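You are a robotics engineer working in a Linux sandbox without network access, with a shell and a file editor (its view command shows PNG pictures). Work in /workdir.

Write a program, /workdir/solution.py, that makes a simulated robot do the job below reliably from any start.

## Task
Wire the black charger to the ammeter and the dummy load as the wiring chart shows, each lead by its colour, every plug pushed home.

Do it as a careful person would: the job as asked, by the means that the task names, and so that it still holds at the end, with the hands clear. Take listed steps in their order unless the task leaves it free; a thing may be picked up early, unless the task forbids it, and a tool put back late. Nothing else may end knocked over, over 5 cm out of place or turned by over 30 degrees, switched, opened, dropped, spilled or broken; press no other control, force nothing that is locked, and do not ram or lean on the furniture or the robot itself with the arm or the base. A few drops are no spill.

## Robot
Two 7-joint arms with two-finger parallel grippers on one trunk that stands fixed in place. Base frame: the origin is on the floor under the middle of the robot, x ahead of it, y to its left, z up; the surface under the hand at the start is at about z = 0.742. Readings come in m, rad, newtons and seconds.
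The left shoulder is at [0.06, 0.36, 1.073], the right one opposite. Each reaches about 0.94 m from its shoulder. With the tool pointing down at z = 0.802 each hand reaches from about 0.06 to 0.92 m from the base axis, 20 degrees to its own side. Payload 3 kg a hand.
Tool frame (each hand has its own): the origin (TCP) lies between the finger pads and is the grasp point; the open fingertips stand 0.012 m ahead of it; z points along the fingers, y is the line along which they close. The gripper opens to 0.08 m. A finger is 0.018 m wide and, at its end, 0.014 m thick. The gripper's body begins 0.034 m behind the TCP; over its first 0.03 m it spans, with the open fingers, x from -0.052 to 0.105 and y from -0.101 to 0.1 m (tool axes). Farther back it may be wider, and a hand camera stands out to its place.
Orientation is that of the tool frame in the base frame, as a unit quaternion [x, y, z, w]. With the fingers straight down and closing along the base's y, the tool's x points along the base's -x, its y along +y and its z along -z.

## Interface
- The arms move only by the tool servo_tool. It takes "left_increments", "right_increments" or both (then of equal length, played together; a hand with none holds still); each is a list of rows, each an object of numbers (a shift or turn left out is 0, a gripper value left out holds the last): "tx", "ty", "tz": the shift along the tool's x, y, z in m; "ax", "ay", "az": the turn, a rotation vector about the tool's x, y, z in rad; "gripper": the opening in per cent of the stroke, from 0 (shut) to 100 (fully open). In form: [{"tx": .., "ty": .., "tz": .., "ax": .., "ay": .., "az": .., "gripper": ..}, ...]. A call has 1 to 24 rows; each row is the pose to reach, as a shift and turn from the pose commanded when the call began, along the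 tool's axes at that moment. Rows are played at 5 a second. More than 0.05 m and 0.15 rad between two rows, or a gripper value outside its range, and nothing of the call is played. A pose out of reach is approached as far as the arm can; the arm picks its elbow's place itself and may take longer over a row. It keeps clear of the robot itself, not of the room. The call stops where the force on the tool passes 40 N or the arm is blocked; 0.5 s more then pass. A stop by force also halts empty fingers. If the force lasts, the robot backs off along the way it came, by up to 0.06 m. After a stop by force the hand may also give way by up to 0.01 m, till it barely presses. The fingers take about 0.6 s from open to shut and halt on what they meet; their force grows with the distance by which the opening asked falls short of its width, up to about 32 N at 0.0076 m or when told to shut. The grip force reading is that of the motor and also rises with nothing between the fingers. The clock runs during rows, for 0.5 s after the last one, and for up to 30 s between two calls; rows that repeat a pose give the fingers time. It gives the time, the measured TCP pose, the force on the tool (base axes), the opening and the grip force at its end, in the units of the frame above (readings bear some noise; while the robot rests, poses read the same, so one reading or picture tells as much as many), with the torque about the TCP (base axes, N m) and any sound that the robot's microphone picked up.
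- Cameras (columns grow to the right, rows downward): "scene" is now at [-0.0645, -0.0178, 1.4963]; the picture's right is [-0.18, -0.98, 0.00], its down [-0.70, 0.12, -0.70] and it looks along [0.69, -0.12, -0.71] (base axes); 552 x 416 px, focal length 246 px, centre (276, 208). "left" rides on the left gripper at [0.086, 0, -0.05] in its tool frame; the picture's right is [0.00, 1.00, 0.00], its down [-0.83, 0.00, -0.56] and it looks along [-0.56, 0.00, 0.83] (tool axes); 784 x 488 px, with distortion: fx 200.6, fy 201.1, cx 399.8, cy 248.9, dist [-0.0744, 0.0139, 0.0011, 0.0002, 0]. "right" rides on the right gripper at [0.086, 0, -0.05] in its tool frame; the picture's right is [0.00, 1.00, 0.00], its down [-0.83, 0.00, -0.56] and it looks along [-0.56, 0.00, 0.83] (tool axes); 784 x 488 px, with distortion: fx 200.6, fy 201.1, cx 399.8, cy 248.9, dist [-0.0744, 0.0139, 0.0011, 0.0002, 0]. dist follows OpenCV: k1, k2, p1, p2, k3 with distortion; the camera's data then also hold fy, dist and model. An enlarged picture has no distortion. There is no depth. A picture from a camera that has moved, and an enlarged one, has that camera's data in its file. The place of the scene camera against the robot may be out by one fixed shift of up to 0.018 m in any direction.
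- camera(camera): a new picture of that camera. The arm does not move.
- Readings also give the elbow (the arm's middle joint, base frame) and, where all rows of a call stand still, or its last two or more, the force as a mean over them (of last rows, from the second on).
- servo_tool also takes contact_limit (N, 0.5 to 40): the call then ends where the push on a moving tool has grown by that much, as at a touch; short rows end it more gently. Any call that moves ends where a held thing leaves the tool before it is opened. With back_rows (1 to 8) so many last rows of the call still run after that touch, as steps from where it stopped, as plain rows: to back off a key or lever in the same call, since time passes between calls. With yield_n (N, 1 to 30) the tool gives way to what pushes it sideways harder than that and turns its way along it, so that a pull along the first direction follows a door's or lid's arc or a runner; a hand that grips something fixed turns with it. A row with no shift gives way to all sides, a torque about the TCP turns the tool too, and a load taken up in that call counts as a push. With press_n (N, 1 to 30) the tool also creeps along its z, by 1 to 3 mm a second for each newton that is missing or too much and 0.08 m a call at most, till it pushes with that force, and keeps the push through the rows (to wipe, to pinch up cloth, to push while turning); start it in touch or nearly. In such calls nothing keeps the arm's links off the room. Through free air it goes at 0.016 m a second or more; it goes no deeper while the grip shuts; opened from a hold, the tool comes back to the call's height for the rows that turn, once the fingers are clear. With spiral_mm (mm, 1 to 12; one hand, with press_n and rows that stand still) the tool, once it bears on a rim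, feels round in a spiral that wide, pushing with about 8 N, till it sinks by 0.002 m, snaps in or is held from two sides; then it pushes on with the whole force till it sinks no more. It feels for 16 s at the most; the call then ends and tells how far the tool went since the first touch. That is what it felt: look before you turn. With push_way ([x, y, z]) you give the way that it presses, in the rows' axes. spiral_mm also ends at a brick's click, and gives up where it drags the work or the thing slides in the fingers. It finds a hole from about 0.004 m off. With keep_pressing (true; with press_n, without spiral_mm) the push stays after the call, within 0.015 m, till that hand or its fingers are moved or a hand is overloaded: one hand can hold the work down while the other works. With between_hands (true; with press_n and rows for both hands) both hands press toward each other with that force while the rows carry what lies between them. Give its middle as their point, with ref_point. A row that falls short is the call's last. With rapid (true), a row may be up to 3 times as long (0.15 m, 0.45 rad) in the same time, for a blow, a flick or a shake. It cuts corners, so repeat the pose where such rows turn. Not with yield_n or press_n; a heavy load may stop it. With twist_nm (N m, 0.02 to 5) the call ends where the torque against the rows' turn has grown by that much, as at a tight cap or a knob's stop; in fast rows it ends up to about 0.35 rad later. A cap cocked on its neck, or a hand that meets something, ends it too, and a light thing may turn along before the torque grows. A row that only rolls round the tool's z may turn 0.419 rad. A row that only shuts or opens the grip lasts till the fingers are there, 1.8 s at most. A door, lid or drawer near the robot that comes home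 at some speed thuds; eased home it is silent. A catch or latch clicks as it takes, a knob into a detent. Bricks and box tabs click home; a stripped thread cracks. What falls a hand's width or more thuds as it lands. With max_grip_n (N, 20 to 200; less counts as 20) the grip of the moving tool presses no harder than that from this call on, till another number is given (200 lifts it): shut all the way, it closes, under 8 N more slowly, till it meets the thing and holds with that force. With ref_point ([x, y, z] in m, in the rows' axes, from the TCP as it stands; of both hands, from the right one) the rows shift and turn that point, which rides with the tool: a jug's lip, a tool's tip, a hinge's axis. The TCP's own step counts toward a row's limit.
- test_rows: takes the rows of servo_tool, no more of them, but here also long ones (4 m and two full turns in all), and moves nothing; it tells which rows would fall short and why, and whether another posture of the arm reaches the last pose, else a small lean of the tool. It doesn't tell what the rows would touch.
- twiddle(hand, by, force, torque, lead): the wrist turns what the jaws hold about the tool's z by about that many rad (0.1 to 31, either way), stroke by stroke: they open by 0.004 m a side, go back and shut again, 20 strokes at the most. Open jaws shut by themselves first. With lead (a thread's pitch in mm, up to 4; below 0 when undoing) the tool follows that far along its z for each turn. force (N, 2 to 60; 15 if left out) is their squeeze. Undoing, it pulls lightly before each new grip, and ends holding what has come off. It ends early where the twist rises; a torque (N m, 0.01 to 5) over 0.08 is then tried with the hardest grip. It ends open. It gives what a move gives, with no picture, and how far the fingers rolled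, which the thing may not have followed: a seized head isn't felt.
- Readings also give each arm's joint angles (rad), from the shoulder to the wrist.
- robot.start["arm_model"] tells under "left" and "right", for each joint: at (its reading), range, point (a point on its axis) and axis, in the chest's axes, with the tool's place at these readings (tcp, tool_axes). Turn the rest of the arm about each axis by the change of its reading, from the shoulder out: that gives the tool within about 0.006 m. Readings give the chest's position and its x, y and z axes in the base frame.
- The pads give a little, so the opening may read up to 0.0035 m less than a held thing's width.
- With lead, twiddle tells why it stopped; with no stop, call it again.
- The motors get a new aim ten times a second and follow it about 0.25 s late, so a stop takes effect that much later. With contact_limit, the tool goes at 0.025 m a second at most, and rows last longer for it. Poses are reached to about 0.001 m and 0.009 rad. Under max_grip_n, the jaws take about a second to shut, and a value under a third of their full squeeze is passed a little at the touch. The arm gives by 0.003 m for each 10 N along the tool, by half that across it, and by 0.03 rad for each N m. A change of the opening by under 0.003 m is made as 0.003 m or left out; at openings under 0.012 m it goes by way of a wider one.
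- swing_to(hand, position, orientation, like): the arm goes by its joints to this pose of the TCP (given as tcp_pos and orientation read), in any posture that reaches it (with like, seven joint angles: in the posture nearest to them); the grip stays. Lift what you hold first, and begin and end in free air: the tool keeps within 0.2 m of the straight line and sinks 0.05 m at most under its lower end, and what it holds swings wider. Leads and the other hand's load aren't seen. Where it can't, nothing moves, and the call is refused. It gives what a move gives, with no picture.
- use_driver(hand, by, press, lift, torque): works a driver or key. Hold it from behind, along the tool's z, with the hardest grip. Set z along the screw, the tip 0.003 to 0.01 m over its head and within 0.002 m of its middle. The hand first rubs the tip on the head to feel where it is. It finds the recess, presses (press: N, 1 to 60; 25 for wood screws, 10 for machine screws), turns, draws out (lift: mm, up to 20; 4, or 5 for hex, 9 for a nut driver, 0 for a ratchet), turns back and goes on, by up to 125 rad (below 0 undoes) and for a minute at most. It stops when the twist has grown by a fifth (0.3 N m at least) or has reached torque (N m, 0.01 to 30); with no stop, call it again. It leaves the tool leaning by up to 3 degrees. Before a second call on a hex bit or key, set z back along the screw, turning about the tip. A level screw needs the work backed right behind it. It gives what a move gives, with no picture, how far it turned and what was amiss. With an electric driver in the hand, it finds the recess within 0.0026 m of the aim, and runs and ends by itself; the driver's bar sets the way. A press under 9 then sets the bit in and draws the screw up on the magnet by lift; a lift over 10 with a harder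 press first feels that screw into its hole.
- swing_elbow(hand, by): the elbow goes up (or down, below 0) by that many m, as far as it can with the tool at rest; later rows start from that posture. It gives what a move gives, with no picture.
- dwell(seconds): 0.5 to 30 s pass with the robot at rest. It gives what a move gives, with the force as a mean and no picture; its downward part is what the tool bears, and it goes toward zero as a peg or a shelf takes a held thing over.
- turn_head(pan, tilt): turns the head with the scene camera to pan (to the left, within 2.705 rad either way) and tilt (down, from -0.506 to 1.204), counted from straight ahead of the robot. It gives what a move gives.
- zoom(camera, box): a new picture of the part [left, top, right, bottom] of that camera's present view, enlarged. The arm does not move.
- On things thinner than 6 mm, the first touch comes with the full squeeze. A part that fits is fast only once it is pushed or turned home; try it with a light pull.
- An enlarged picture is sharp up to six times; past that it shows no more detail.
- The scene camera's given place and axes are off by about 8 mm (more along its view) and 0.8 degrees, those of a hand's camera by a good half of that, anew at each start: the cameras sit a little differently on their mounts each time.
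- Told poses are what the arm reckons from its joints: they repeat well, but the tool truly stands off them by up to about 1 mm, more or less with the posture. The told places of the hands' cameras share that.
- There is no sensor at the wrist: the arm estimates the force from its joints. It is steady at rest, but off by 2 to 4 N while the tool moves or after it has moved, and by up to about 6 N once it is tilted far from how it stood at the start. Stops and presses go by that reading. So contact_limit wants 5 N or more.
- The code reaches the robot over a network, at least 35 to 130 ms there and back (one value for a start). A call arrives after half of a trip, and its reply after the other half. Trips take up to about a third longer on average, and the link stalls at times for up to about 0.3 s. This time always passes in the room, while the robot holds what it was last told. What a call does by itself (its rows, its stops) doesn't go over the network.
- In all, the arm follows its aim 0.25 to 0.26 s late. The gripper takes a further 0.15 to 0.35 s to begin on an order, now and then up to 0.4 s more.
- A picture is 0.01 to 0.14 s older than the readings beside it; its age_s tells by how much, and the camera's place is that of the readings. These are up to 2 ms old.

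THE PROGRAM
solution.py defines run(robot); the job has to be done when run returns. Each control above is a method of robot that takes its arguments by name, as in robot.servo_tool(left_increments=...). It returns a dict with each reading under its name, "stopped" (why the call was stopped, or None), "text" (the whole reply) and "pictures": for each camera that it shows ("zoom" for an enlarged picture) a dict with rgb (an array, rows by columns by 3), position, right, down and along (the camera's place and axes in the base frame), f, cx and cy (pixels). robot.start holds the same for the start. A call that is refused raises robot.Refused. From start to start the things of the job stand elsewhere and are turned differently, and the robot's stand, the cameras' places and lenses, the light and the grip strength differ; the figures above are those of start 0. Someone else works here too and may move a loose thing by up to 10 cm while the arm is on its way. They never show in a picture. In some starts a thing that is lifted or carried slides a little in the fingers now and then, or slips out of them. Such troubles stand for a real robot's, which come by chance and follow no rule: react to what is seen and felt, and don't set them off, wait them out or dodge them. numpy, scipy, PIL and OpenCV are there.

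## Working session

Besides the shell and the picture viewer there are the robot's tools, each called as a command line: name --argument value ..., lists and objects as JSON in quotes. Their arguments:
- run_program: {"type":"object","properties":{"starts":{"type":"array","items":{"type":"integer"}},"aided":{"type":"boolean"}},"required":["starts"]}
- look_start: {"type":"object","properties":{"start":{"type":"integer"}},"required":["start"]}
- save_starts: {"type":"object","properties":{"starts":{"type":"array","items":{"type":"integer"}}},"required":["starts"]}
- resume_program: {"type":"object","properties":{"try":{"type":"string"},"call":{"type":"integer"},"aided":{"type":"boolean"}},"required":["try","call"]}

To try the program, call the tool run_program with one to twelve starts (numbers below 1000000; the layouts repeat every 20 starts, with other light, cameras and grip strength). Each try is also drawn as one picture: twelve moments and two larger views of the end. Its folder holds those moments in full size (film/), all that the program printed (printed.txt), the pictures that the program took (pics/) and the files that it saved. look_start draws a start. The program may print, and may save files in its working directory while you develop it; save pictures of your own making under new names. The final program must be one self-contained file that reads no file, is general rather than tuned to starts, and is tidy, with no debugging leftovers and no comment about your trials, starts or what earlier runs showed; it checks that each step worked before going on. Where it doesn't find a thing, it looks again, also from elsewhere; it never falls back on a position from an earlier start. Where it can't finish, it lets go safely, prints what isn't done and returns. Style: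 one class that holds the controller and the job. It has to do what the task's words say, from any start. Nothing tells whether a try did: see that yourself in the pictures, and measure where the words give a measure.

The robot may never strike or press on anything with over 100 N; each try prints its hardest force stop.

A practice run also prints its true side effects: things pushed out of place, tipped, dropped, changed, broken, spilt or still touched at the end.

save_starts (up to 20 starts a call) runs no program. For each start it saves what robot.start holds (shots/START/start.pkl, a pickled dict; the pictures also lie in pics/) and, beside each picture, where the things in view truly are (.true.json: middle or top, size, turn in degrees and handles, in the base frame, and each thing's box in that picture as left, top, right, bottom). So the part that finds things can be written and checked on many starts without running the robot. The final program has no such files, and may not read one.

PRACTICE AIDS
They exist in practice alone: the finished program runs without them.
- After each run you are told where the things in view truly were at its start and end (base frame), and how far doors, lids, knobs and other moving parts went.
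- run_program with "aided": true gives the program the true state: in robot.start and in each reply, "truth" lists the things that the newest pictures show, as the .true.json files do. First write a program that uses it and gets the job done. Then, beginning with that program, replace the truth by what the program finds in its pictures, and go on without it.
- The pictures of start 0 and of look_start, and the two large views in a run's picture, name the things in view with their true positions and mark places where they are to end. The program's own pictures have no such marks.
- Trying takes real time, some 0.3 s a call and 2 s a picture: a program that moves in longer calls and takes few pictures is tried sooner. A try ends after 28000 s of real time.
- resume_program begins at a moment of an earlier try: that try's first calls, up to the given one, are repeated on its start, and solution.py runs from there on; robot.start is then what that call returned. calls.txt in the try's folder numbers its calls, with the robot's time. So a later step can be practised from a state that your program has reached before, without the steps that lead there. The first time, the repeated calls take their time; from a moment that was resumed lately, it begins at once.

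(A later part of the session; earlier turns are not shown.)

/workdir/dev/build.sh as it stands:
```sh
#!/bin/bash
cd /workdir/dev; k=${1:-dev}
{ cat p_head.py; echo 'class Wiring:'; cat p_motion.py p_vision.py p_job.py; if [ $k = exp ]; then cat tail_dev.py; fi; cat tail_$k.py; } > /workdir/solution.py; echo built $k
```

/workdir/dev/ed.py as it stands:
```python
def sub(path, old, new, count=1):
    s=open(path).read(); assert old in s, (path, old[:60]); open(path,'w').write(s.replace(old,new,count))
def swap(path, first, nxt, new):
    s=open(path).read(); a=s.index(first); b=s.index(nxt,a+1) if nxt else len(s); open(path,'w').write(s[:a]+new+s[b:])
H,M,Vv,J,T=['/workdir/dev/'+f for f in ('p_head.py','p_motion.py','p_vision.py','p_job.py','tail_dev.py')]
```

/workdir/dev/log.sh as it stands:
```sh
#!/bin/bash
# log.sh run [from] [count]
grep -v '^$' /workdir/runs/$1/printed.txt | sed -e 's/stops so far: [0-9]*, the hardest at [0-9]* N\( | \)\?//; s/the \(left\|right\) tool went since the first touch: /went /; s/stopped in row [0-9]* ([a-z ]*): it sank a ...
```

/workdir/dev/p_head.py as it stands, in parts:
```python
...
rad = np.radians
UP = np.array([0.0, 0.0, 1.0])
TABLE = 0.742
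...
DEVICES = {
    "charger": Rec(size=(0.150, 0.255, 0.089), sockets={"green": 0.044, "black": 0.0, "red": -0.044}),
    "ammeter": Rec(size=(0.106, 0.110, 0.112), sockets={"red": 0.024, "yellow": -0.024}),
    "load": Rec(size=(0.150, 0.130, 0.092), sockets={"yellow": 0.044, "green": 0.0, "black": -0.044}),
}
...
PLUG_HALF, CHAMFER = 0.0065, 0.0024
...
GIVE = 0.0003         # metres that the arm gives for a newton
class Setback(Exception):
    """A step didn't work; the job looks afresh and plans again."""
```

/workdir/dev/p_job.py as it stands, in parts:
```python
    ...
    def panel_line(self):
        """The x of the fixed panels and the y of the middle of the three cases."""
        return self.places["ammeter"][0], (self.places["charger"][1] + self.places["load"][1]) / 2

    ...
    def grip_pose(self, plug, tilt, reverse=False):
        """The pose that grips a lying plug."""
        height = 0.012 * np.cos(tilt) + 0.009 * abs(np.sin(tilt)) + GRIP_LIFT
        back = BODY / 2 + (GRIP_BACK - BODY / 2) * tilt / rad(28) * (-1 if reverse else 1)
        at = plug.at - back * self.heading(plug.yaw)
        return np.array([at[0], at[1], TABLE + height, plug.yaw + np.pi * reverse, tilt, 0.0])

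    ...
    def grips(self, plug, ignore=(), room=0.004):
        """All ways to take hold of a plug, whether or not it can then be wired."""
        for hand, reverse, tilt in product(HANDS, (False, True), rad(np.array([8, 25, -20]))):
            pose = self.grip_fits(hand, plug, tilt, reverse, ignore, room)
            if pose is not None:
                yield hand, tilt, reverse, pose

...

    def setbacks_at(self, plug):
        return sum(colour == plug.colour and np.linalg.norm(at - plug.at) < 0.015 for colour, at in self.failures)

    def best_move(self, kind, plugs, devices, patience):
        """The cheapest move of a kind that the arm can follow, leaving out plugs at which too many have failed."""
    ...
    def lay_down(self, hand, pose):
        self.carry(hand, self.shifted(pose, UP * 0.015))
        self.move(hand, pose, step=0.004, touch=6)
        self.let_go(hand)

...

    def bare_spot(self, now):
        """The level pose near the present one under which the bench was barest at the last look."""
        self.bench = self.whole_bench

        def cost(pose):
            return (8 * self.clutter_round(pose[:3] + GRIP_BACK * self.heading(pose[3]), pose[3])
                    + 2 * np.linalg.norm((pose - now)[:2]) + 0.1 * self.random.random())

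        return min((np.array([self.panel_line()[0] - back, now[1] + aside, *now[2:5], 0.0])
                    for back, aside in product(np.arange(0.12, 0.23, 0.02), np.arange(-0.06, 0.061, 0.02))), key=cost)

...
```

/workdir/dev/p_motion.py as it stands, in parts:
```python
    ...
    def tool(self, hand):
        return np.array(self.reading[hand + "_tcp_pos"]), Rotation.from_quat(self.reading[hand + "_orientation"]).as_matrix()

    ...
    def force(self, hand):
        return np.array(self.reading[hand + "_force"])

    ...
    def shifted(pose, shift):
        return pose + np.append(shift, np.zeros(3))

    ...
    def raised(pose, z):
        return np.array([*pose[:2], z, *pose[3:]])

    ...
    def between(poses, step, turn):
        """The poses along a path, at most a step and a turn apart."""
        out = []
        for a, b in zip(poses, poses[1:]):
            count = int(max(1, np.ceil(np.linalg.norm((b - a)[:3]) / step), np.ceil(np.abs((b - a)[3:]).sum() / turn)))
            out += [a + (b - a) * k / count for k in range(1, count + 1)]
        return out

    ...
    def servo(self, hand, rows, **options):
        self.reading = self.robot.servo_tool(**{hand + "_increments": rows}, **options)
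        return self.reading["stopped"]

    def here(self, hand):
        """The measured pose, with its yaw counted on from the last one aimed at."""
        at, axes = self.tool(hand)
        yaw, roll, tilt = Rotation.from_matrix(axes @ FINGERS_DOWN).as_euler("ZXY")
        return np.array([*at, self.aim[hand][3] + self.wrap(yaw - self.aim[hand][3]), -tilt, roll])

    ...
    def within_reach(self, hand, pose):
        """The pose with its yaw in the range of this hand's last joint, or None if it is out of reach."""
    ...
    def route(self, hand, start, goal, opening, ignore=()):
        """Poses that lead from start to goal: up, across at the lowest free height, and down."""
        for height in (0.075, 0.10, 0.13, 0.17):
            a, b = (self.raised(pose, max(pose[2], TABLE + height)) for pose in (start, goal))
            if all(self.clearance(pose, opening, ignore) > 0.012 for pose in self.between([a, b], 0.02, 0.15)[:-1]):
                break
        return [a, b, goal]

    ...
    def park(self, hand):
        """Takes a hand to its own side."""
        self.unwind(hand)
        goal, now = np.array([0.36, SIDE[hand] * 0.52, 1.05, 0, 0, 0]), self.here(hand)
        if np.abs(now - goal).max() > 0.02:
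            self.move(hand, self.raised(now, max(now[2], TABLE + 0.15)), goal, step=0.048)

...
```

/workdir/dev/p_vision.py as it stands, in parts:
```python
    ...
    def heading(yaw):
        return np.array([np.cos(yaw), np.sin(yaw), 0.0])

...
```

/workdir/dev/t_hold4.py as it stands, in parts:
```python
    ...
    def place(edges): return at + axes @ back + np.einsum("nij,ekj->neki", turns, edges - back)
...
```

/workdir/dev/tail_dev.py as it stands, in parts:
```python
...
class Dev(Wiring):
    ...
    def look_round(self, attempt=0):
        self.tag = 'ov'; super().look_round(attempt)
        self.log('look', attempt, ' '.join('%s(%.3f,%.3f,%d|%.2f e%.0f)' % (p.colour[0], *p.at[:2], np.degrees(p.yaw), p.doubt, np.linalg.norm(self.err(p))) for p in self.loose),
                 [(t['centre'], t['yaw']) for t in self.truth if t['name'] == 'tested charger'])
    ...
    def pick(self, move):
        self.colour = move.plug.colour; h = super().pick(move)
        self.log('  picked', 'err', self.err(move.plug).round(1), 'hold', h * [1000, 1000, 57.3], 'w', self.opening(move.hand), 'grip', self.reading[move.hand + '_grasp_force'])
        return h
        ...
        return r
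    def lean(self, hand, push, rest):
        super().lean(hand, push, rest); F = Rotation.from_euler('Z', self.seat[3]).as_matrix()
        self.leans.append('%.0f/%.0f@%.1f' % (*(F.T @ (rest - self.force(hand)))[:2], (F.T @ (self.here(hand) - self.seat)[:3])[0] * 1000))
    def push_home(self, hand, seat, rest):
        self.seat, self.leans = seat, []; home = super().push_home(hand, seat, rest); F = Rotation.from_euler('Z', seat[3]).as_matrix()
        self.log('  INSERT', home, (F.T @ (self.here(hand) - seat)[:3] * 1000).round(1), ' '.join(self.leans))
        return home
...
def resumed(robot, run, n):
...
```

View /workdir/pics/s.png

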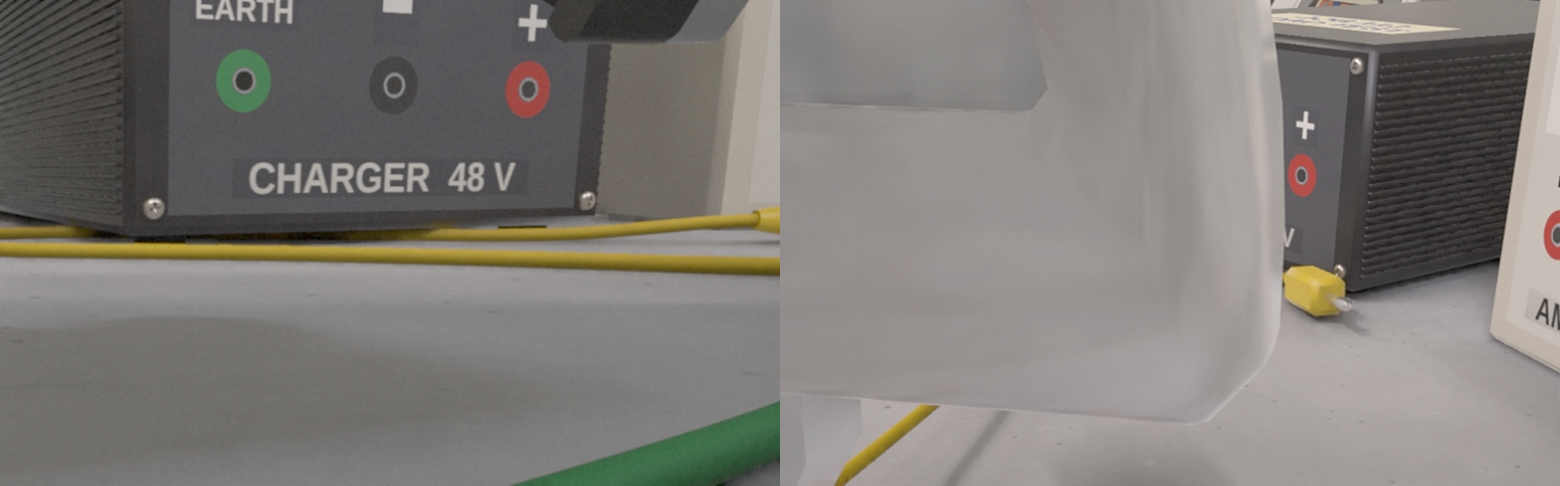

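```bash
cd /workdir/dev; python3 - <<'E'
from ed import *
sub(M,'''    def lean(self, hand, push, rest):
        """Shifts the aim so that the arm's own give brings about a push. Unlike a press by force, this
        can't shove a loose case farther than a few millimetres. rest is the force reading in free air."""
        shift = self.tool(hand)[1].T @ (push - rest + self.force(hand)) * GIVE
        self.servo(hand, [dict(zip(("tx", "ty", "tz"), map(float, shift)))] * 2)
''','''    def nudge(self, hand, shift, shares=(1, 1)):
        """Shifts the aim rather than the measured pose, so that a push is kept up."""
        shift = self.tool(hand)[1].T @ shift
        self.servo(hand, [dict(zip(("tx", "ty", "tz"), map(float, share * shift))) for share in shares])

    def lean(self, hand, push, rest):
        """Brings about a push by the arm's own give. Unlike a press by force, this can't shove a loose case
        farther than a few millimetres. rest is the force reading in free air."""
        self.nudge(hand, (push - rest + self.force(hand)) * GIVE)
''')
sub(J,'    def setbacks_at(self','''    def towing_moves(self, plug, devices):
        """The ways for the right hand to take a plug and draw its lead out from under the charger."""
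        x = self.panel_line()[0]
        for hand, tilt, reverse, pose in self.grips(plug):
            spots = [Rec(at=np.array([x - back, self.places["charger"][1] - aside, TABLE + PLUG_HALF]), yaw=rad(-110))
                     for back, aside in ((0.22, 0.66), (0.16, 0.36))]
            far, down = (self.within_reach(hand, self.grip_pose(spot, tilt, reverse)) for spot in spots)
            if hand == "right" and far is not None and down is not None:
                yield Rec(act=self.tow, plug=plug, hand=hand, tilt=tilt, reverse=reverse, path=[pose, far, down],
                          cost=10 * plug.at[0] + abs(pose[3] - far[3]) / 5)

    def setbacks_at(self''')
sub(J,'    def bare_spot(self','''    def tow(self, move):
        """Draws a lead out from under the charger. If it is hooked round a foot, the charger is tipped to let it go."""
        self.pick(move)
        far = self.raised(move.path[1], TABLE + 0.09)
        path = [self.raised(self.here("right"), TABLE + 0.05), far]
        if self.move("right", *path, step=0.02, touch=7):
            self.move("right", self.between([self.here("right"), path[0]], 0.015, 1)[0])
            self.tow_under_foot(far)
        self.lay_down("right", self.raised(self.bare_spot(self.raised(move.path[2], far[2])), move.path[2][2]))

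    def tow_under_foot(self, far):
        """The left fingertips press on the top of the charger's side and lift it onto its right feet, a little
        more each time that the right hand still feels the lead held back."""
        place, (width, depth, height) = self.places["charger"], DEVICES["charger"].size
        ahead, left = self.heading(place[3]), self.heading(place[3] + np.pi / 2)
        beside = (self.within_reach("left", np.array([*(place[:3] + along * ahead + (width / 2 + 0.025) * left)[:2], TABLE + height - 0.005,
                                                      place[3] - np.pi / 2, rad(20), 0])) for along in np.arange(depth / 2, 0.03, -0.01))
        pose = next(filter(lambda p: p is not None, beside), None)
        if pose is None:
            raise Setback("the charger's side is out of reach")
        above = self.shifted(pose, 0.05 * UP)
        self.move("left", *self.route("left", self.here("left"), above, 0), opening=0)
        if self.move("left", pose, step=0.01, touch=7):
            raise Setback("something is in the way beside the charger")
        rest = self.force("left")
        self.move("left", self.shifted(pose, -0.011 * left), step=0.003, touch=5)
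        for _ in range(4):
            self.lean("left", -11 * left, rest)
        lift, lifts, held = 0.004 * UP - 0.0024 * left, 0, True
        while held and lifts < 4:
            for _ in range(1 if lifts else 2):
                self.nudge("left", lift, (0.25, 0.5, 0.75, 1, 1))
                lifts += 1
            held = self.move("right", far, step=0.02, touch=7)
        self.nudge("left", -lifts * lift, np.linspace(0.1, 1, 10))
        self.move("left", pose, above, step=0.01)
        self.park("left")
        if held:
            raise Setback("the lead is still held under the charger")

    def bare_spot(self''')
E
cat > tail_exp.py <<'E'


@guarded
def run(robot):
    j = resumed(robot, '018_start16', 28)
    def truth():
        T = robot.camera(camera='scene').get('truth', []) + robot.camera(camera='right').get('truth', [])+ robot.camera(camera='left').get('truth', [])
        return list({(t['name'][:8], tuple(t['centre'])): (t['name'][0], t['centre'], t['yaw'], t['tilt']) for t in T if t['name'] in ('tested charger', 'yellow banana plug')}.values())
    nudge, move = j.nudge, j.move
    def n(h, *a): nudge(h, *a); print('nudge', j.here(h)[:3], j.force(h).round(1), [t for t in truth() if t[0] == 't'][:1])
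    def m(h, *a, **k):
        r = move(h, *a, **k)
        if k.get('touch'): print('move', h, r, j.here(h)[:3], j.force(h).round(1), truth())
        return r
    j.look_round()
    mv = j.best_move(j.towing_moves, [p for p in j.loose if p.colour == 'yellow'], None, 3); print(mv.path)
    j.nudge, j.move = n, m
    mv.act(mv)
    j.look_round()
E
./build.sh exp
```

```text
built exp
```

resume_program --try "018_start16" --call 65 --aided true

```text
start 16: the program ran to its end; ended at 182 s after 41 calls; force stops 0; side effects: wr yellow lead a is still touched; picture: runs/021_start16/film.png
truly, at the start (base frame, m): red test lead middle [0.438, -0.224, 0.743]; red banana plug middle [0.486, -0.081, 0.748], turned -166.0 degrees; red banana plug middle [0.526, -0.102, 0.748], turned -168.0 degrees; black test lead middle [0.636, -0.234, 0.744]; black banana plug middle [0.636, -0.111, 0.748], turned -62.0 degrees; black banana plug middle [0.677, -0.091, 0.748], turned -71.0 degrees; yellow test lead middle [0.645, 0.176, 0.744]; yellow banana plug middle [0.603, 0.031, 0.748], turned -97.0 degrees; yellow banana plug middle [0.649, 0.025, 0.748], turned -98.0 degrees; green test lead middle [0.419, 0.211, 0.741]; green banana plug middle [0.486, 0.076, 0.748], turned -48.0 degrees; green banana plug middle [0.523, 0.103, 0.748], turned 19.0 degrees; tested charger middle [0.776, 0.192, 0.786], turned -72.0 degrees; nut spinner middle [0.599, 0.362, 0.757], turned 0.0 degrees; blue bus bar middle [0.529, 0.455, 0.755], turned 93.0 degrees; red bus bar middle [0.594, 0.455, 0.755], turned -87.0 degrees
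truly, at the end (base frame, m): red test lead middle [0.438, -0.224, 0.743]; red banana plug middle [0.486, -0.081, 0.748], turned -166.0 degrees; red banana plug middle [0.526, -0.102, 0.748], turned -168.0 degrees; black test lead middle [0.52, -0.314, 0.744]; black banana plug middle [0.548, -0.184, 0.748], turned -117.0 degrees; black banana plug middle [0.598, -0.179, 0.748], turned -41.0 degrees; yellow test lead middle [0.63, 0.086, 0.76]; yellow banana plug middle [0.538, -0.111, 0.794], turned 167.0 degrees; yellow banana plug middle [0.652, 0.039, 0.748], turned -149.0 degrees; green test lead middle [0.419, 0.211, 0.741]; green banana plug middle [0.486, 0.076, 0.748], turned -48.0 degrees; green banana plug middle [0.523, 0.103, 0.748], turned 19.0 degrees; tested charger middle [0.778, 0.184, 0.786], turned -68.0 degrees; nut spinner middle [0.599, 0.362, 0.757], turned 0.0 degrees; cream insulating barrier middle [0.674, 0.455, 0.753], turned -93.0 degrees; red bus bar middle [0.594, 0.455, 0.755], turned -87.0 degrees
truly, parts that move: brown return box inner wall turns from 90 (shut) to 0 (open) degrees: 0 at the start, 0 to 0 on the way, 0 at the end; brown return box wall top turns from 90 (shut) to 0 (open) degrees: -0 at the start, -0 to -0 on the way, -0 at the end; brown return box front wall turns from 90 (shut) to 0 (open) degrees: -0 at the start, -0 to -0 on the way, -0 at the end; brown return box left front ear turns from 90 (shut) to 0 (open) degrees: -0 at the start, -0 to -0 on the way, -0 at the end; brown return box left side turns from 90 (shut) to 0 (open) degrees: 0 at the start, 0 to 0 on the way, 0 at the end; brown return box left back ear turns from 90 (shut) to 0 (open) degrees: 0 at the start, 0 to 0 on the way, 0 at the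 end



























































































































































































































































































































































































































































































































































































































































































































































































































































































































































































































































































































































































































































































































































































































































































































































































































































































































































































































































































































































































































































































































































































































































































































































































































































































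




































































































end
```

```bash
cd /workdir; X=zzz W=220 dev/log.sh 021_start16 | tail -80; wc -l dev/p_*.py dev/tail*.py
```

```text
[ 131.4] look 0 r(0.491,-0.070,61|0.04 e1) r(0.532,-0.091,62|0.05 e0) y(0.648,0.016,-97|0.05 e2) y(0.532,0.018,-119|0.06 e3) b(0.602,-0.167,68|0.09 e1) b(0.550,-0.172,84|0.16 e1) g(0.494,0.069,-53|0.05 e3) g(0.531,0.095,
[array([0.5384, 0.0296, 0.7596, 1.0624, 0.1396, 0. ]), array([ 0.4892, -0.4959, 0.7596, 1.2217, 0.1396, 0. ]), array([ 0.5492, -0.1959, 0.7596, 1.2217, 0.1396, 0. ])]
[ 145.1] landing 0.000 clutter 0.00
move right False [0.5363 0.0279 0.7595] [0. 0.6 1.9] [('y', [0.536, 0.026, 0.748], -121, 90), ('y', [0.649, 0.025, 0.748], -74, 90), ('t', [0.776, 0.192, 0.786], -72, 0)]
[ 158.6] picked err [-0.5 0.9] hold [-12.8352 -11.3 8.2752] w 0.0122 grip 34.4
[ 158.6] * TOUCH row 13
move right True [ 0.5378 -0.1239 0.8066] [1.5 0.3 1.3] [('y', [0.537, -0.125, 0.795], 175, 91), ('y', [0.652, 0.039, 0.748], -116, 90)]
move left False [0.7459 0.2876 0.8268] [ 2.7 -0.7 2.7] [('y', [0.538, -0.111, 0.794], 167, 90), ('y', [0.652, 0.039, 0.748], -149, 90), ('t', [0.778, 0.184, 0.786], -68, 0)]
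move left False [0.7487 0.2762 0.8255] [0.9 0.6 2. ] [('y', [0.538, -0.111, 0.794], 167, 90), ('y', [0.652, 0.039, 0.748], -149, 90), ('t', [0.778, 0.184, 0.786], -68, 0)]
nudge [0.7491 0.2728 0.8256] [1.6 0.7 1.7] [('t', [0.778, 0.184, 0.786], -68, 0)]
Traceback (most recent call last):
 File "solution.py", line 1586, in run
 try: f(robot)
 File "solution.py", line 1607, in run
 mv.act(mv)
 File "solution.py", line 1383, in tow
 self.tow_under_foot(far)
 File "solution.py", line 1403, in tow_under_foot
 self.lean("left", -11 * left, rest)
 File "solution.py", line 1555, in lean
 super().lean(hand, push, rest); F = Rotation.from_euler('Z', self.seat[3]).as_matrix()
AttributeError: 'Dev' object has no attribute 'seat'. Did you mean: 'seated'?
end
   55 dev/p_head.py
  674 dev/p_job.py
  245 dev/p_motion.py
  500 dev/p_vision.py
  114 dev/tail_dev.py
   19 dev/tail_exp.py
    4 dev/tail_final.py
 1611 total
```

```bash
cd /workdir; cat dev/p_head.py dev/p_motion.py
```

```text
"""Wires the charger to the ammeter and the dummy load with four banana leads."""
from contextlib import suppress
from functools import lru_cache
from itertools import product
from types import SimpleNamespace as Rec

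import cv2
import numpy as np
from scipy.optimize import least_squares
from scipy.spatial.transform import Rotation

rad = np.radians
UP = np.array([0.0, 0.0, 1.0])

TABLE = 0.742
SOCKET_HEIGHT = 0.042

# The wiring chart: every lead joins the two sockets of its own colour.
CHART = {
    "red": ("charger", "ammeter"),
    "yellow": ("ammeter", "load"),
    "black": ("charger", "load"),
    "green": ("charger", "load"),
}
# Width, depth and height of each case, and how far left of its middle the sockets sit.
DEVICES = {
    "charger": Rec(size=(0.150, 0.255, 0.089), sockets={"green": 0.044, "black": 0.0, "red": -0.044}),
    "ammeter": Rec(size=(0.106, 0.110, 0.112), sockets={"red": 0.024, "yellow": -0.024}),
    "load": Rec(size=(0.150, 0.130, 0.092), sockets={"yellow": 0.044, "green": 0.0, "black": -0.044}),
}
RING_RADIUS = 0.0075
# How a thin cable shifts the red, green and blue of the bench behind it.
CABLE_TINT = {"red": (0.6, -0.6, -0.5), "yellow": (0.5, 0.3, -0.9), "green": (-0.9, 0.7, -0.3), "black": (-0.4, -0.4, -0.4)}

# A plug is measured from its shoulder, the face that meets the panel.
PIN, BODY, TAIL = 0.016, 0.030, 0.009
PLUG_HALF, CHAMFER = 0.0065, 0.0024
FLAT = PLUG_HALF - CHAMFER

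HANDS = ("left", "right")
SIDE = {"left": 1, "right": -1}
SHOULDER = np.array([0.06, 0.36, 1.073])
FINGERS_DOWN = np.diag([-1.0, 1.0, -1.0])
GRIP_BACK = 0.022     # the tool's middle grips this far behind a plug's shoulder
GRIP_LIFT = 0.0045    # the fingertips stay this high, above any cable that lies beside the plug
GRIP_OPEN = 0.027     # opening with which the fingers go round a plug
LEAD_REACH = 0.40     # a plug is never laid farther than this from its seated twin
OPEN_GROUND = 0.12    # this far from the cases a plug can be gripped however it is turned
GIVE = 0.0003         # metres that the arm gives for a newton


class Setback(Exception):
    """A step didn't work; the job looks afresh and plans again."""


    """A pose is x, y, z of the tool, then its yaw, its tilt (fingers leaning forward, away from the
    hand's camera) and its roll about the forward direction."""

    def __init__(self, robot):
        self.robot = robot
        self.reading = robot.start
        self.troubles = (Setback, robot.Refused)
        self.mount = {hand: np.zeros(6) for hand in HANDS}
        self.white = {hand: np.ones(3, np.float32) for hand in HANDS}
        self.mat_light = dict.fromkeys(HANDS, 150.0)
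        self.nominal_at, self.nominal_axes, self.aim = {}, {}, {}
        for hand in HANDS:
            at, axes = self.tool(hand)
            view = self.view_of(hand, robot.start["pictures"][hand])
            self.nominal_at[hand] = axes.T @ (view.told_at - at)
            self.nominal_axes[hand] = axes.T @ view.told_axes
            self.aim[hand] = np.array([*at, np.arctan2(-axes[1, 0], -axes[0, 0]), 0.0, 0.0])
        self.places = {}
        self.loose, self.stuck = [], []
        self.seated = set()
        self.failures = []
        self.watcher = "left"
        self.mirages = []
        self.bench = self.whole_bench = None
        self.random = np.random.default_rng(0)

    # ------------------------------------------------------------------ arms

    def tool(self, hand):
        return np.array(self.reading[hand + "_tcp_pos"]), Rotation.from_quat(self.reading[hand + "_orientation"]).as_matrix()

    def opening(self, hand):
        return self.reading[hand + "_gripper_width"]

    def force(self, hand):
        return np.array(self.reading[hand + "_force"])

    @staticmethod
    def axes_of(pose):
        return Rotation.from_euler("ZXY", [pose[3], pose[5], -pose[4]]).as_matrix() @ FINGERS_DOWN

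    @staticmethod
    def shifted(pose, shift):
        return pose + np.append(shift, np.zeros(3))

    @staticmethod
    def raised(pose, z):
        return np.array([*pose[:2], z, *pose[3:]])

    @staticmethod
    def between(poses, step, turn):
        """The poses along a path, at most a step and a turn apart."""
        out = []
        for a, b in zip(poses, poses[1:]):
            count = int(max(1, np.ceil(np.linalg.norm((b - a)[:3]) / step), np.ceil(np.abs((b - a)[3:]).sum() / turn)))
            out += [a + (b - a) * k / count for k in range(1, count + 1)]
        return out

    def rows(self, hand, poses, **extra):
        at, axes = self.tool(hand)
        return [dict(zip(("tx", "ty", "tz", "ax", "ay", "az"),
                         map(float, [*(axes.T @ (pose[:3] - at)), *Rotation.from_matrix(axes.T @ self.axes_of(pose)).as_rotvec()])),
                     **extra) for pose in poses]

    def servo(self, hand, rows, **options):
        self.reading = self.robot.servo_tool(**{hand + "_increments": rows}, **options)
        return self.reading["stopped"]

    def here(self, hand):
        """The measured pose, with its yaw counted on from the last one aimed at."""
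        at, axes = self.tool(hand)
        yaw, roll, tilt = Rotation.from_matrix(axes @ FINGERS_DOWN).as_euler("ZXY")
        return np.array([*at, self.aim[hand][3] + self.wrap(yaw - self.aim[hand][3]), -tilt, roll])

    def move(self, hand, *path, step=0.04, opening=None, touch=None):
        """Goes through the poses. With touch (N) it ends at a contact and tells so; any other stop is a setback."""
        poses = self.between([self.here(hand), *path], step, 0.125)
        extra = {} if opening is None else {"gripper": opening / 0.08 * 100}
        options = {} if touch is None else {"contact_limit": touch}
        while poses:
            batch, poses = poses[:23], poses[23:]
            stopped = self.servo(hand, self.rows(hand, batch + batch[-1:] * (not poses), **extra), **options)
            self.aim[hand] = batch[len(batch) // 2]
            self.aim[hand] = self.here(hand)
            if stopped and touch and "force" in stopped:
                return True
            if stopped:
                raise Setback(f"the {hand} arm {stopped}")
            if np.abs(self.aim[hand] - batch[-1])[:3].max() > 0.02 or np.abs(self.aim[hand] - batch[-1])[3:].max() > 0.1:
                raise Setback(f"the {hand} arm fell short of its aim")
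        return False

    def settle(self, hand, pose):
        """Takes out the last millimetre of a move."""
        for _ in range(3):
            error = np.abs(self.here(hand) - pose)
            if error[:3].max() < 0.0006 and error[3:].max() < 0.01:
                break
            self.move(hand, pose)

    def grip(self, hand, opening):
        return self.servo(hand, [{"gripper": opening / 0.08 * 100}] * 2)

    def feel_in(self, hand, way):
        """Feels for a hole along a direction of the base frame, with a light push."""
        self.servo(hand, [{}] * 5, press_n=11, push_way=(self.tool(hand)[1].T @ way).tolist(), spiral_mm=4)

    def nudge(self, hand, shift, shares=(1, 1)):
        """Shifts the aim rather than the measured pose, so that a push is kept up."""
        shift = self.tool(hand)[1].T @ shift
        self.servo(hand, [dict(zip(("tx", "ty", "tz"), map(float, share * shift))) for share in shares])

    def lean(self, hand, push, rest):
        """Brings about a push by the arm's own give. Unlike a press by force, this can't shove a loose case
        farther than a few millimetres. rest is the force reading in free air."""
        self.nudge(hand, (push - rest + self.force(hand)) * GIVE)

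    def ease(self, hand, rest):
        for _ in range(4):
            if np.linalg.norm(self.force(hand) - rest) > 4:
                self.lean(hand, np.zeros(3), rest)

    def snapped(self):
        return "snap" in self.reading["text"]

    def picture(self, hand):
        return self.view_of(hand, self.robot.camera(camera=hand)["pictures"][hand])

    def close_up(self, hand, points, margin):
        """An enlarged picture of the surroundings of some points."""
        at, axes = self.tool(hand)
        view = self.view_of(hand, self.robot.start["pictures"][hand])
        view.told_at, view.told_axes = at + axes @ self.nominal_at[hand], axes @ self.nominal_axes[hand]
        around = np.reshape(points, (-1, 1, 3)) + margin * np.vstack([np.eye(3), -np.eye(3)])
        pixels = self.project(view, around.reshape(-1, 3))
        size = np.array(view.rgb.shape[1::-1])
        half = size / 2 * np.clip((np.ptp(pixels, axis=0) / size).max(), 1 / 6, 0.6)
        middle = np.clip((pixels.min(0) + pixels.max(0)) / 2, half, size - half)
        box = [int(v) for v in (*np.ceil(middle - half), *np.floor(middle + half))]
        return self.view_of(hand, self.robot.zoom(camera=hand, box=box)["pictures"]["zoom"])

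    # ------------------------------------------------------------------ reach and clearance

    def stretch(self, hand, pose):
        """Distance from the shoulder to the wrist, and the wrist's bearing from the shoulder."""
        along = self.axes_of(pose)[:, 2]
        arm = pose[:3] - 0.207 * along - SHOULDER * [1, SIDE[hand], 1]
        return np.hypot(arm @ along, np.linalg.norm(np.cross(arm, along)) - 0.088), np.arctan2(arm[1], arm[0])

    def within_reach(self, hand, pose):
        """The pose with its yaw in the range of this hand's last joint, or None if it is out of reach."""
        length, bearing = self.stretch(hand, pose)
        middle = bearing - SIDE[hand] * rad(45)
        turn = self.wrap(pose[3] - middle)
        if length > 0.695 or abs(turn) > rad(152):
            return None
        return np.array([*pose[:3], middle + turn, *pose[4:]])

    def arm_follows(self, hand, path):
        poses = self.between([self.here(hand), *path], 1.0, 1.2)
        try:
            return "fall short" not in self.robot.test_rows(**{hand + "_increments": self.rows(hand, poses)})["text"]
        except self.robot.Refused:
            return False

    @staticmethod
    @lru_cache(None)
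    def hand_points(opening):
        """Points on the fingers, and on the rest of the hand and wrist, in the tool's frame."""
        def block(xs, ys, zs):
            return np.stack(np.meshgrid(xs, ys, zs), -1).reshape(-1, 3)

        span = np.linspace
        fingers = [block(span(-0.009, 0.009, 4), side * (opening / 2 + np.array(ys)), [z]) for side in (-1, 1)
                   for z, ys in ((0.012, (0, 0.007, 0.014)), (0.005, (0, 0.014)), (-0.002, (0, 0.015)), (-0.01, (0, 0.018)),
                                 (-0.018, (0.006, 0.022)), (-0.026, (0.006, 0.026)))]
        palm = block(span(-0.019, 0.019, 5), span(-0.101, 0.101, 35), [-0.034])
        flanks = [block([-x, x], span(-0.101, 0.101, 21), [z]) for x, z in ((0.019, -0.044), (0.019, -0.054), (0.02, -0.064), (0.025, -0.08), (0.032, -0.1))]
        back = block(span(-0.052, -0.022, 7), span(-0.025, 0.025, 7), [-0.045, -0.06, -0.08])
        camera = [block([x], span(-0.018, 0.018, 5), [z]) for x, z in ((0.1, -0.054), (0.106, -0.064), (0.088, -0.06), (0.075, -0.068))]
        angles = span(0, 2 * np.pi, 20, endpoint=False)
        wrist = [np.stack([r * np.cos(angles), r * np.sin(angles), np.full(20, z)], 1) for r, z in ((0.046, -0.1), (0.05, -0.15), (0.06, -0.2))]
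        return np.vstack(fingers), np.vstack([palm, *flanks, back, *camera, *wrist])

    def free_sockets(self, colour=None):
        return [(device, c) for c in CHART for device in CHART[c] if (device, c) not in self.seated and colour in (None, c)]

    def seated_plug(self, device, colour):
        return Rec(colour=colour, at=self.socket(device, colour), yaw=self.places[device][3])

    def clearance(self, pose, opening, ignore=(), seated=None):
        """The hand's least distance from the cases, the plugs and (fingers apart) the bench."""
        axes = self.axes_of(pose)
        fingers, rest = (pose[:3] + part @ axes.T for part in self.hand_points(opening))
        points = np.vstack([fingers, rest])
        least = min([rest[:, 2].min() - TABLE] + [self.case_distance(device, points).min() for device in self.places])
        points = points[points[:, 2] < TABLE + SOCKET_HEIGHT + 0.03]
        plugs = [self.seated_plug(*key) for key in (self.seated if seated is None else seated)]
        for plug in plugs + [p for p in self.loose if not any(p is other for other in ignore)]:
            if len(points) and np.linalg.norm(plug.at - pose[:3]) < 0.18:
                ahead = self.heading(plug.yaw)
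                for middle, half in ((-BODY / 2, (BODY / 2, PLUG_HALF, PLUG_HALF)), (-0.0125, (0.028, 0.003, 0.003))):
                    least = min(least, self.box_distance(points, plug.at + middle * ahead, plug.yaw, np.array(half)).min())
        return least

    def route(self, hand, start, goal, opening, ignore=()):
        """Poses that lead from start to goal: up, across at the lowest free height, and down."""
        for height in (0.075, 0.10, 0.13, 0.17):
            a, b = (self.raised(pose, max(pose[2], TABLE + height)) for pose in (start, goal))
            if all(self.clearance(pose, opening, ignore) > 0.012 for pose in self.between([a, b], 0.02, 0.15)[:-1]):
                break
        return [a, b, goal]

    def travel(self, hand, goal, opening=None, step=0.04):
        """Takes a hand to a pose, with the other hand out of its way."""
        self.park(HANDS[1 - HANDS.index(hand)])
        width = round(max(self.opening(hand), opening or 0), 3)
        self.move(hand, *self.route(hand, self.here(hand), goal, width), opening=opening, step=step)

    def park(self, hand):
        """Takes a hand to its own side."""
        self.unwind(hand)
        goal, now = np.array([0.36, SIDE[hand] * 0.52, 1.05, 0, 0, 0]), self.here(hand)
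        if np.abs(now - goal).max() > 0.02:
            self.move(hand, self.raised(now, max(now[2], TABLE + 0.15)), goal, step=0.048)

    def unwind(self, hand):
        """The arm's joints wind up as it works. If they have, it lifts the hand and swings into an easy posture.
        A wrist that has turned over only lets the hand rise if the fingers lean well forward."""
        for outward in np.arange(6) * 0.04:
            joints = np.abs(self.reading[hand + "_joint angles"])
            if max(joints[2], joints[4]) < 1.0:
                return
            now = self.here(hand)
            high = np.array([min(now[0], 0.44), now[1], 1.05, now[3], rad(50) if joints[4] > 1.5 else now[4], now[5]])
            with suppress(Setback):
                self.move(hand, self.raised(now, max(now[2], TABLE + 0.13)), high, step=0.048)
            goal = np.array([0.42, high[1] + SIDE[hand] * outward, 1.05, 0, 0, 0])
            turn = float(-SIDE[hand] * self.stretch(hand, goal)[1])
            with suppress(self.robot.Refused):
                if self.here(hand)[2] > 0.97:
                    self.reading = self.robot.swing_to(hand=hand, position=goal[:3].tolist(), orientation=[0, 1, 0, 0],
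                                                       like=[turn, -0.1, 0, 2.3, 0, 1.0, turn])
                    self.aim[hand] = goal
                    return
```

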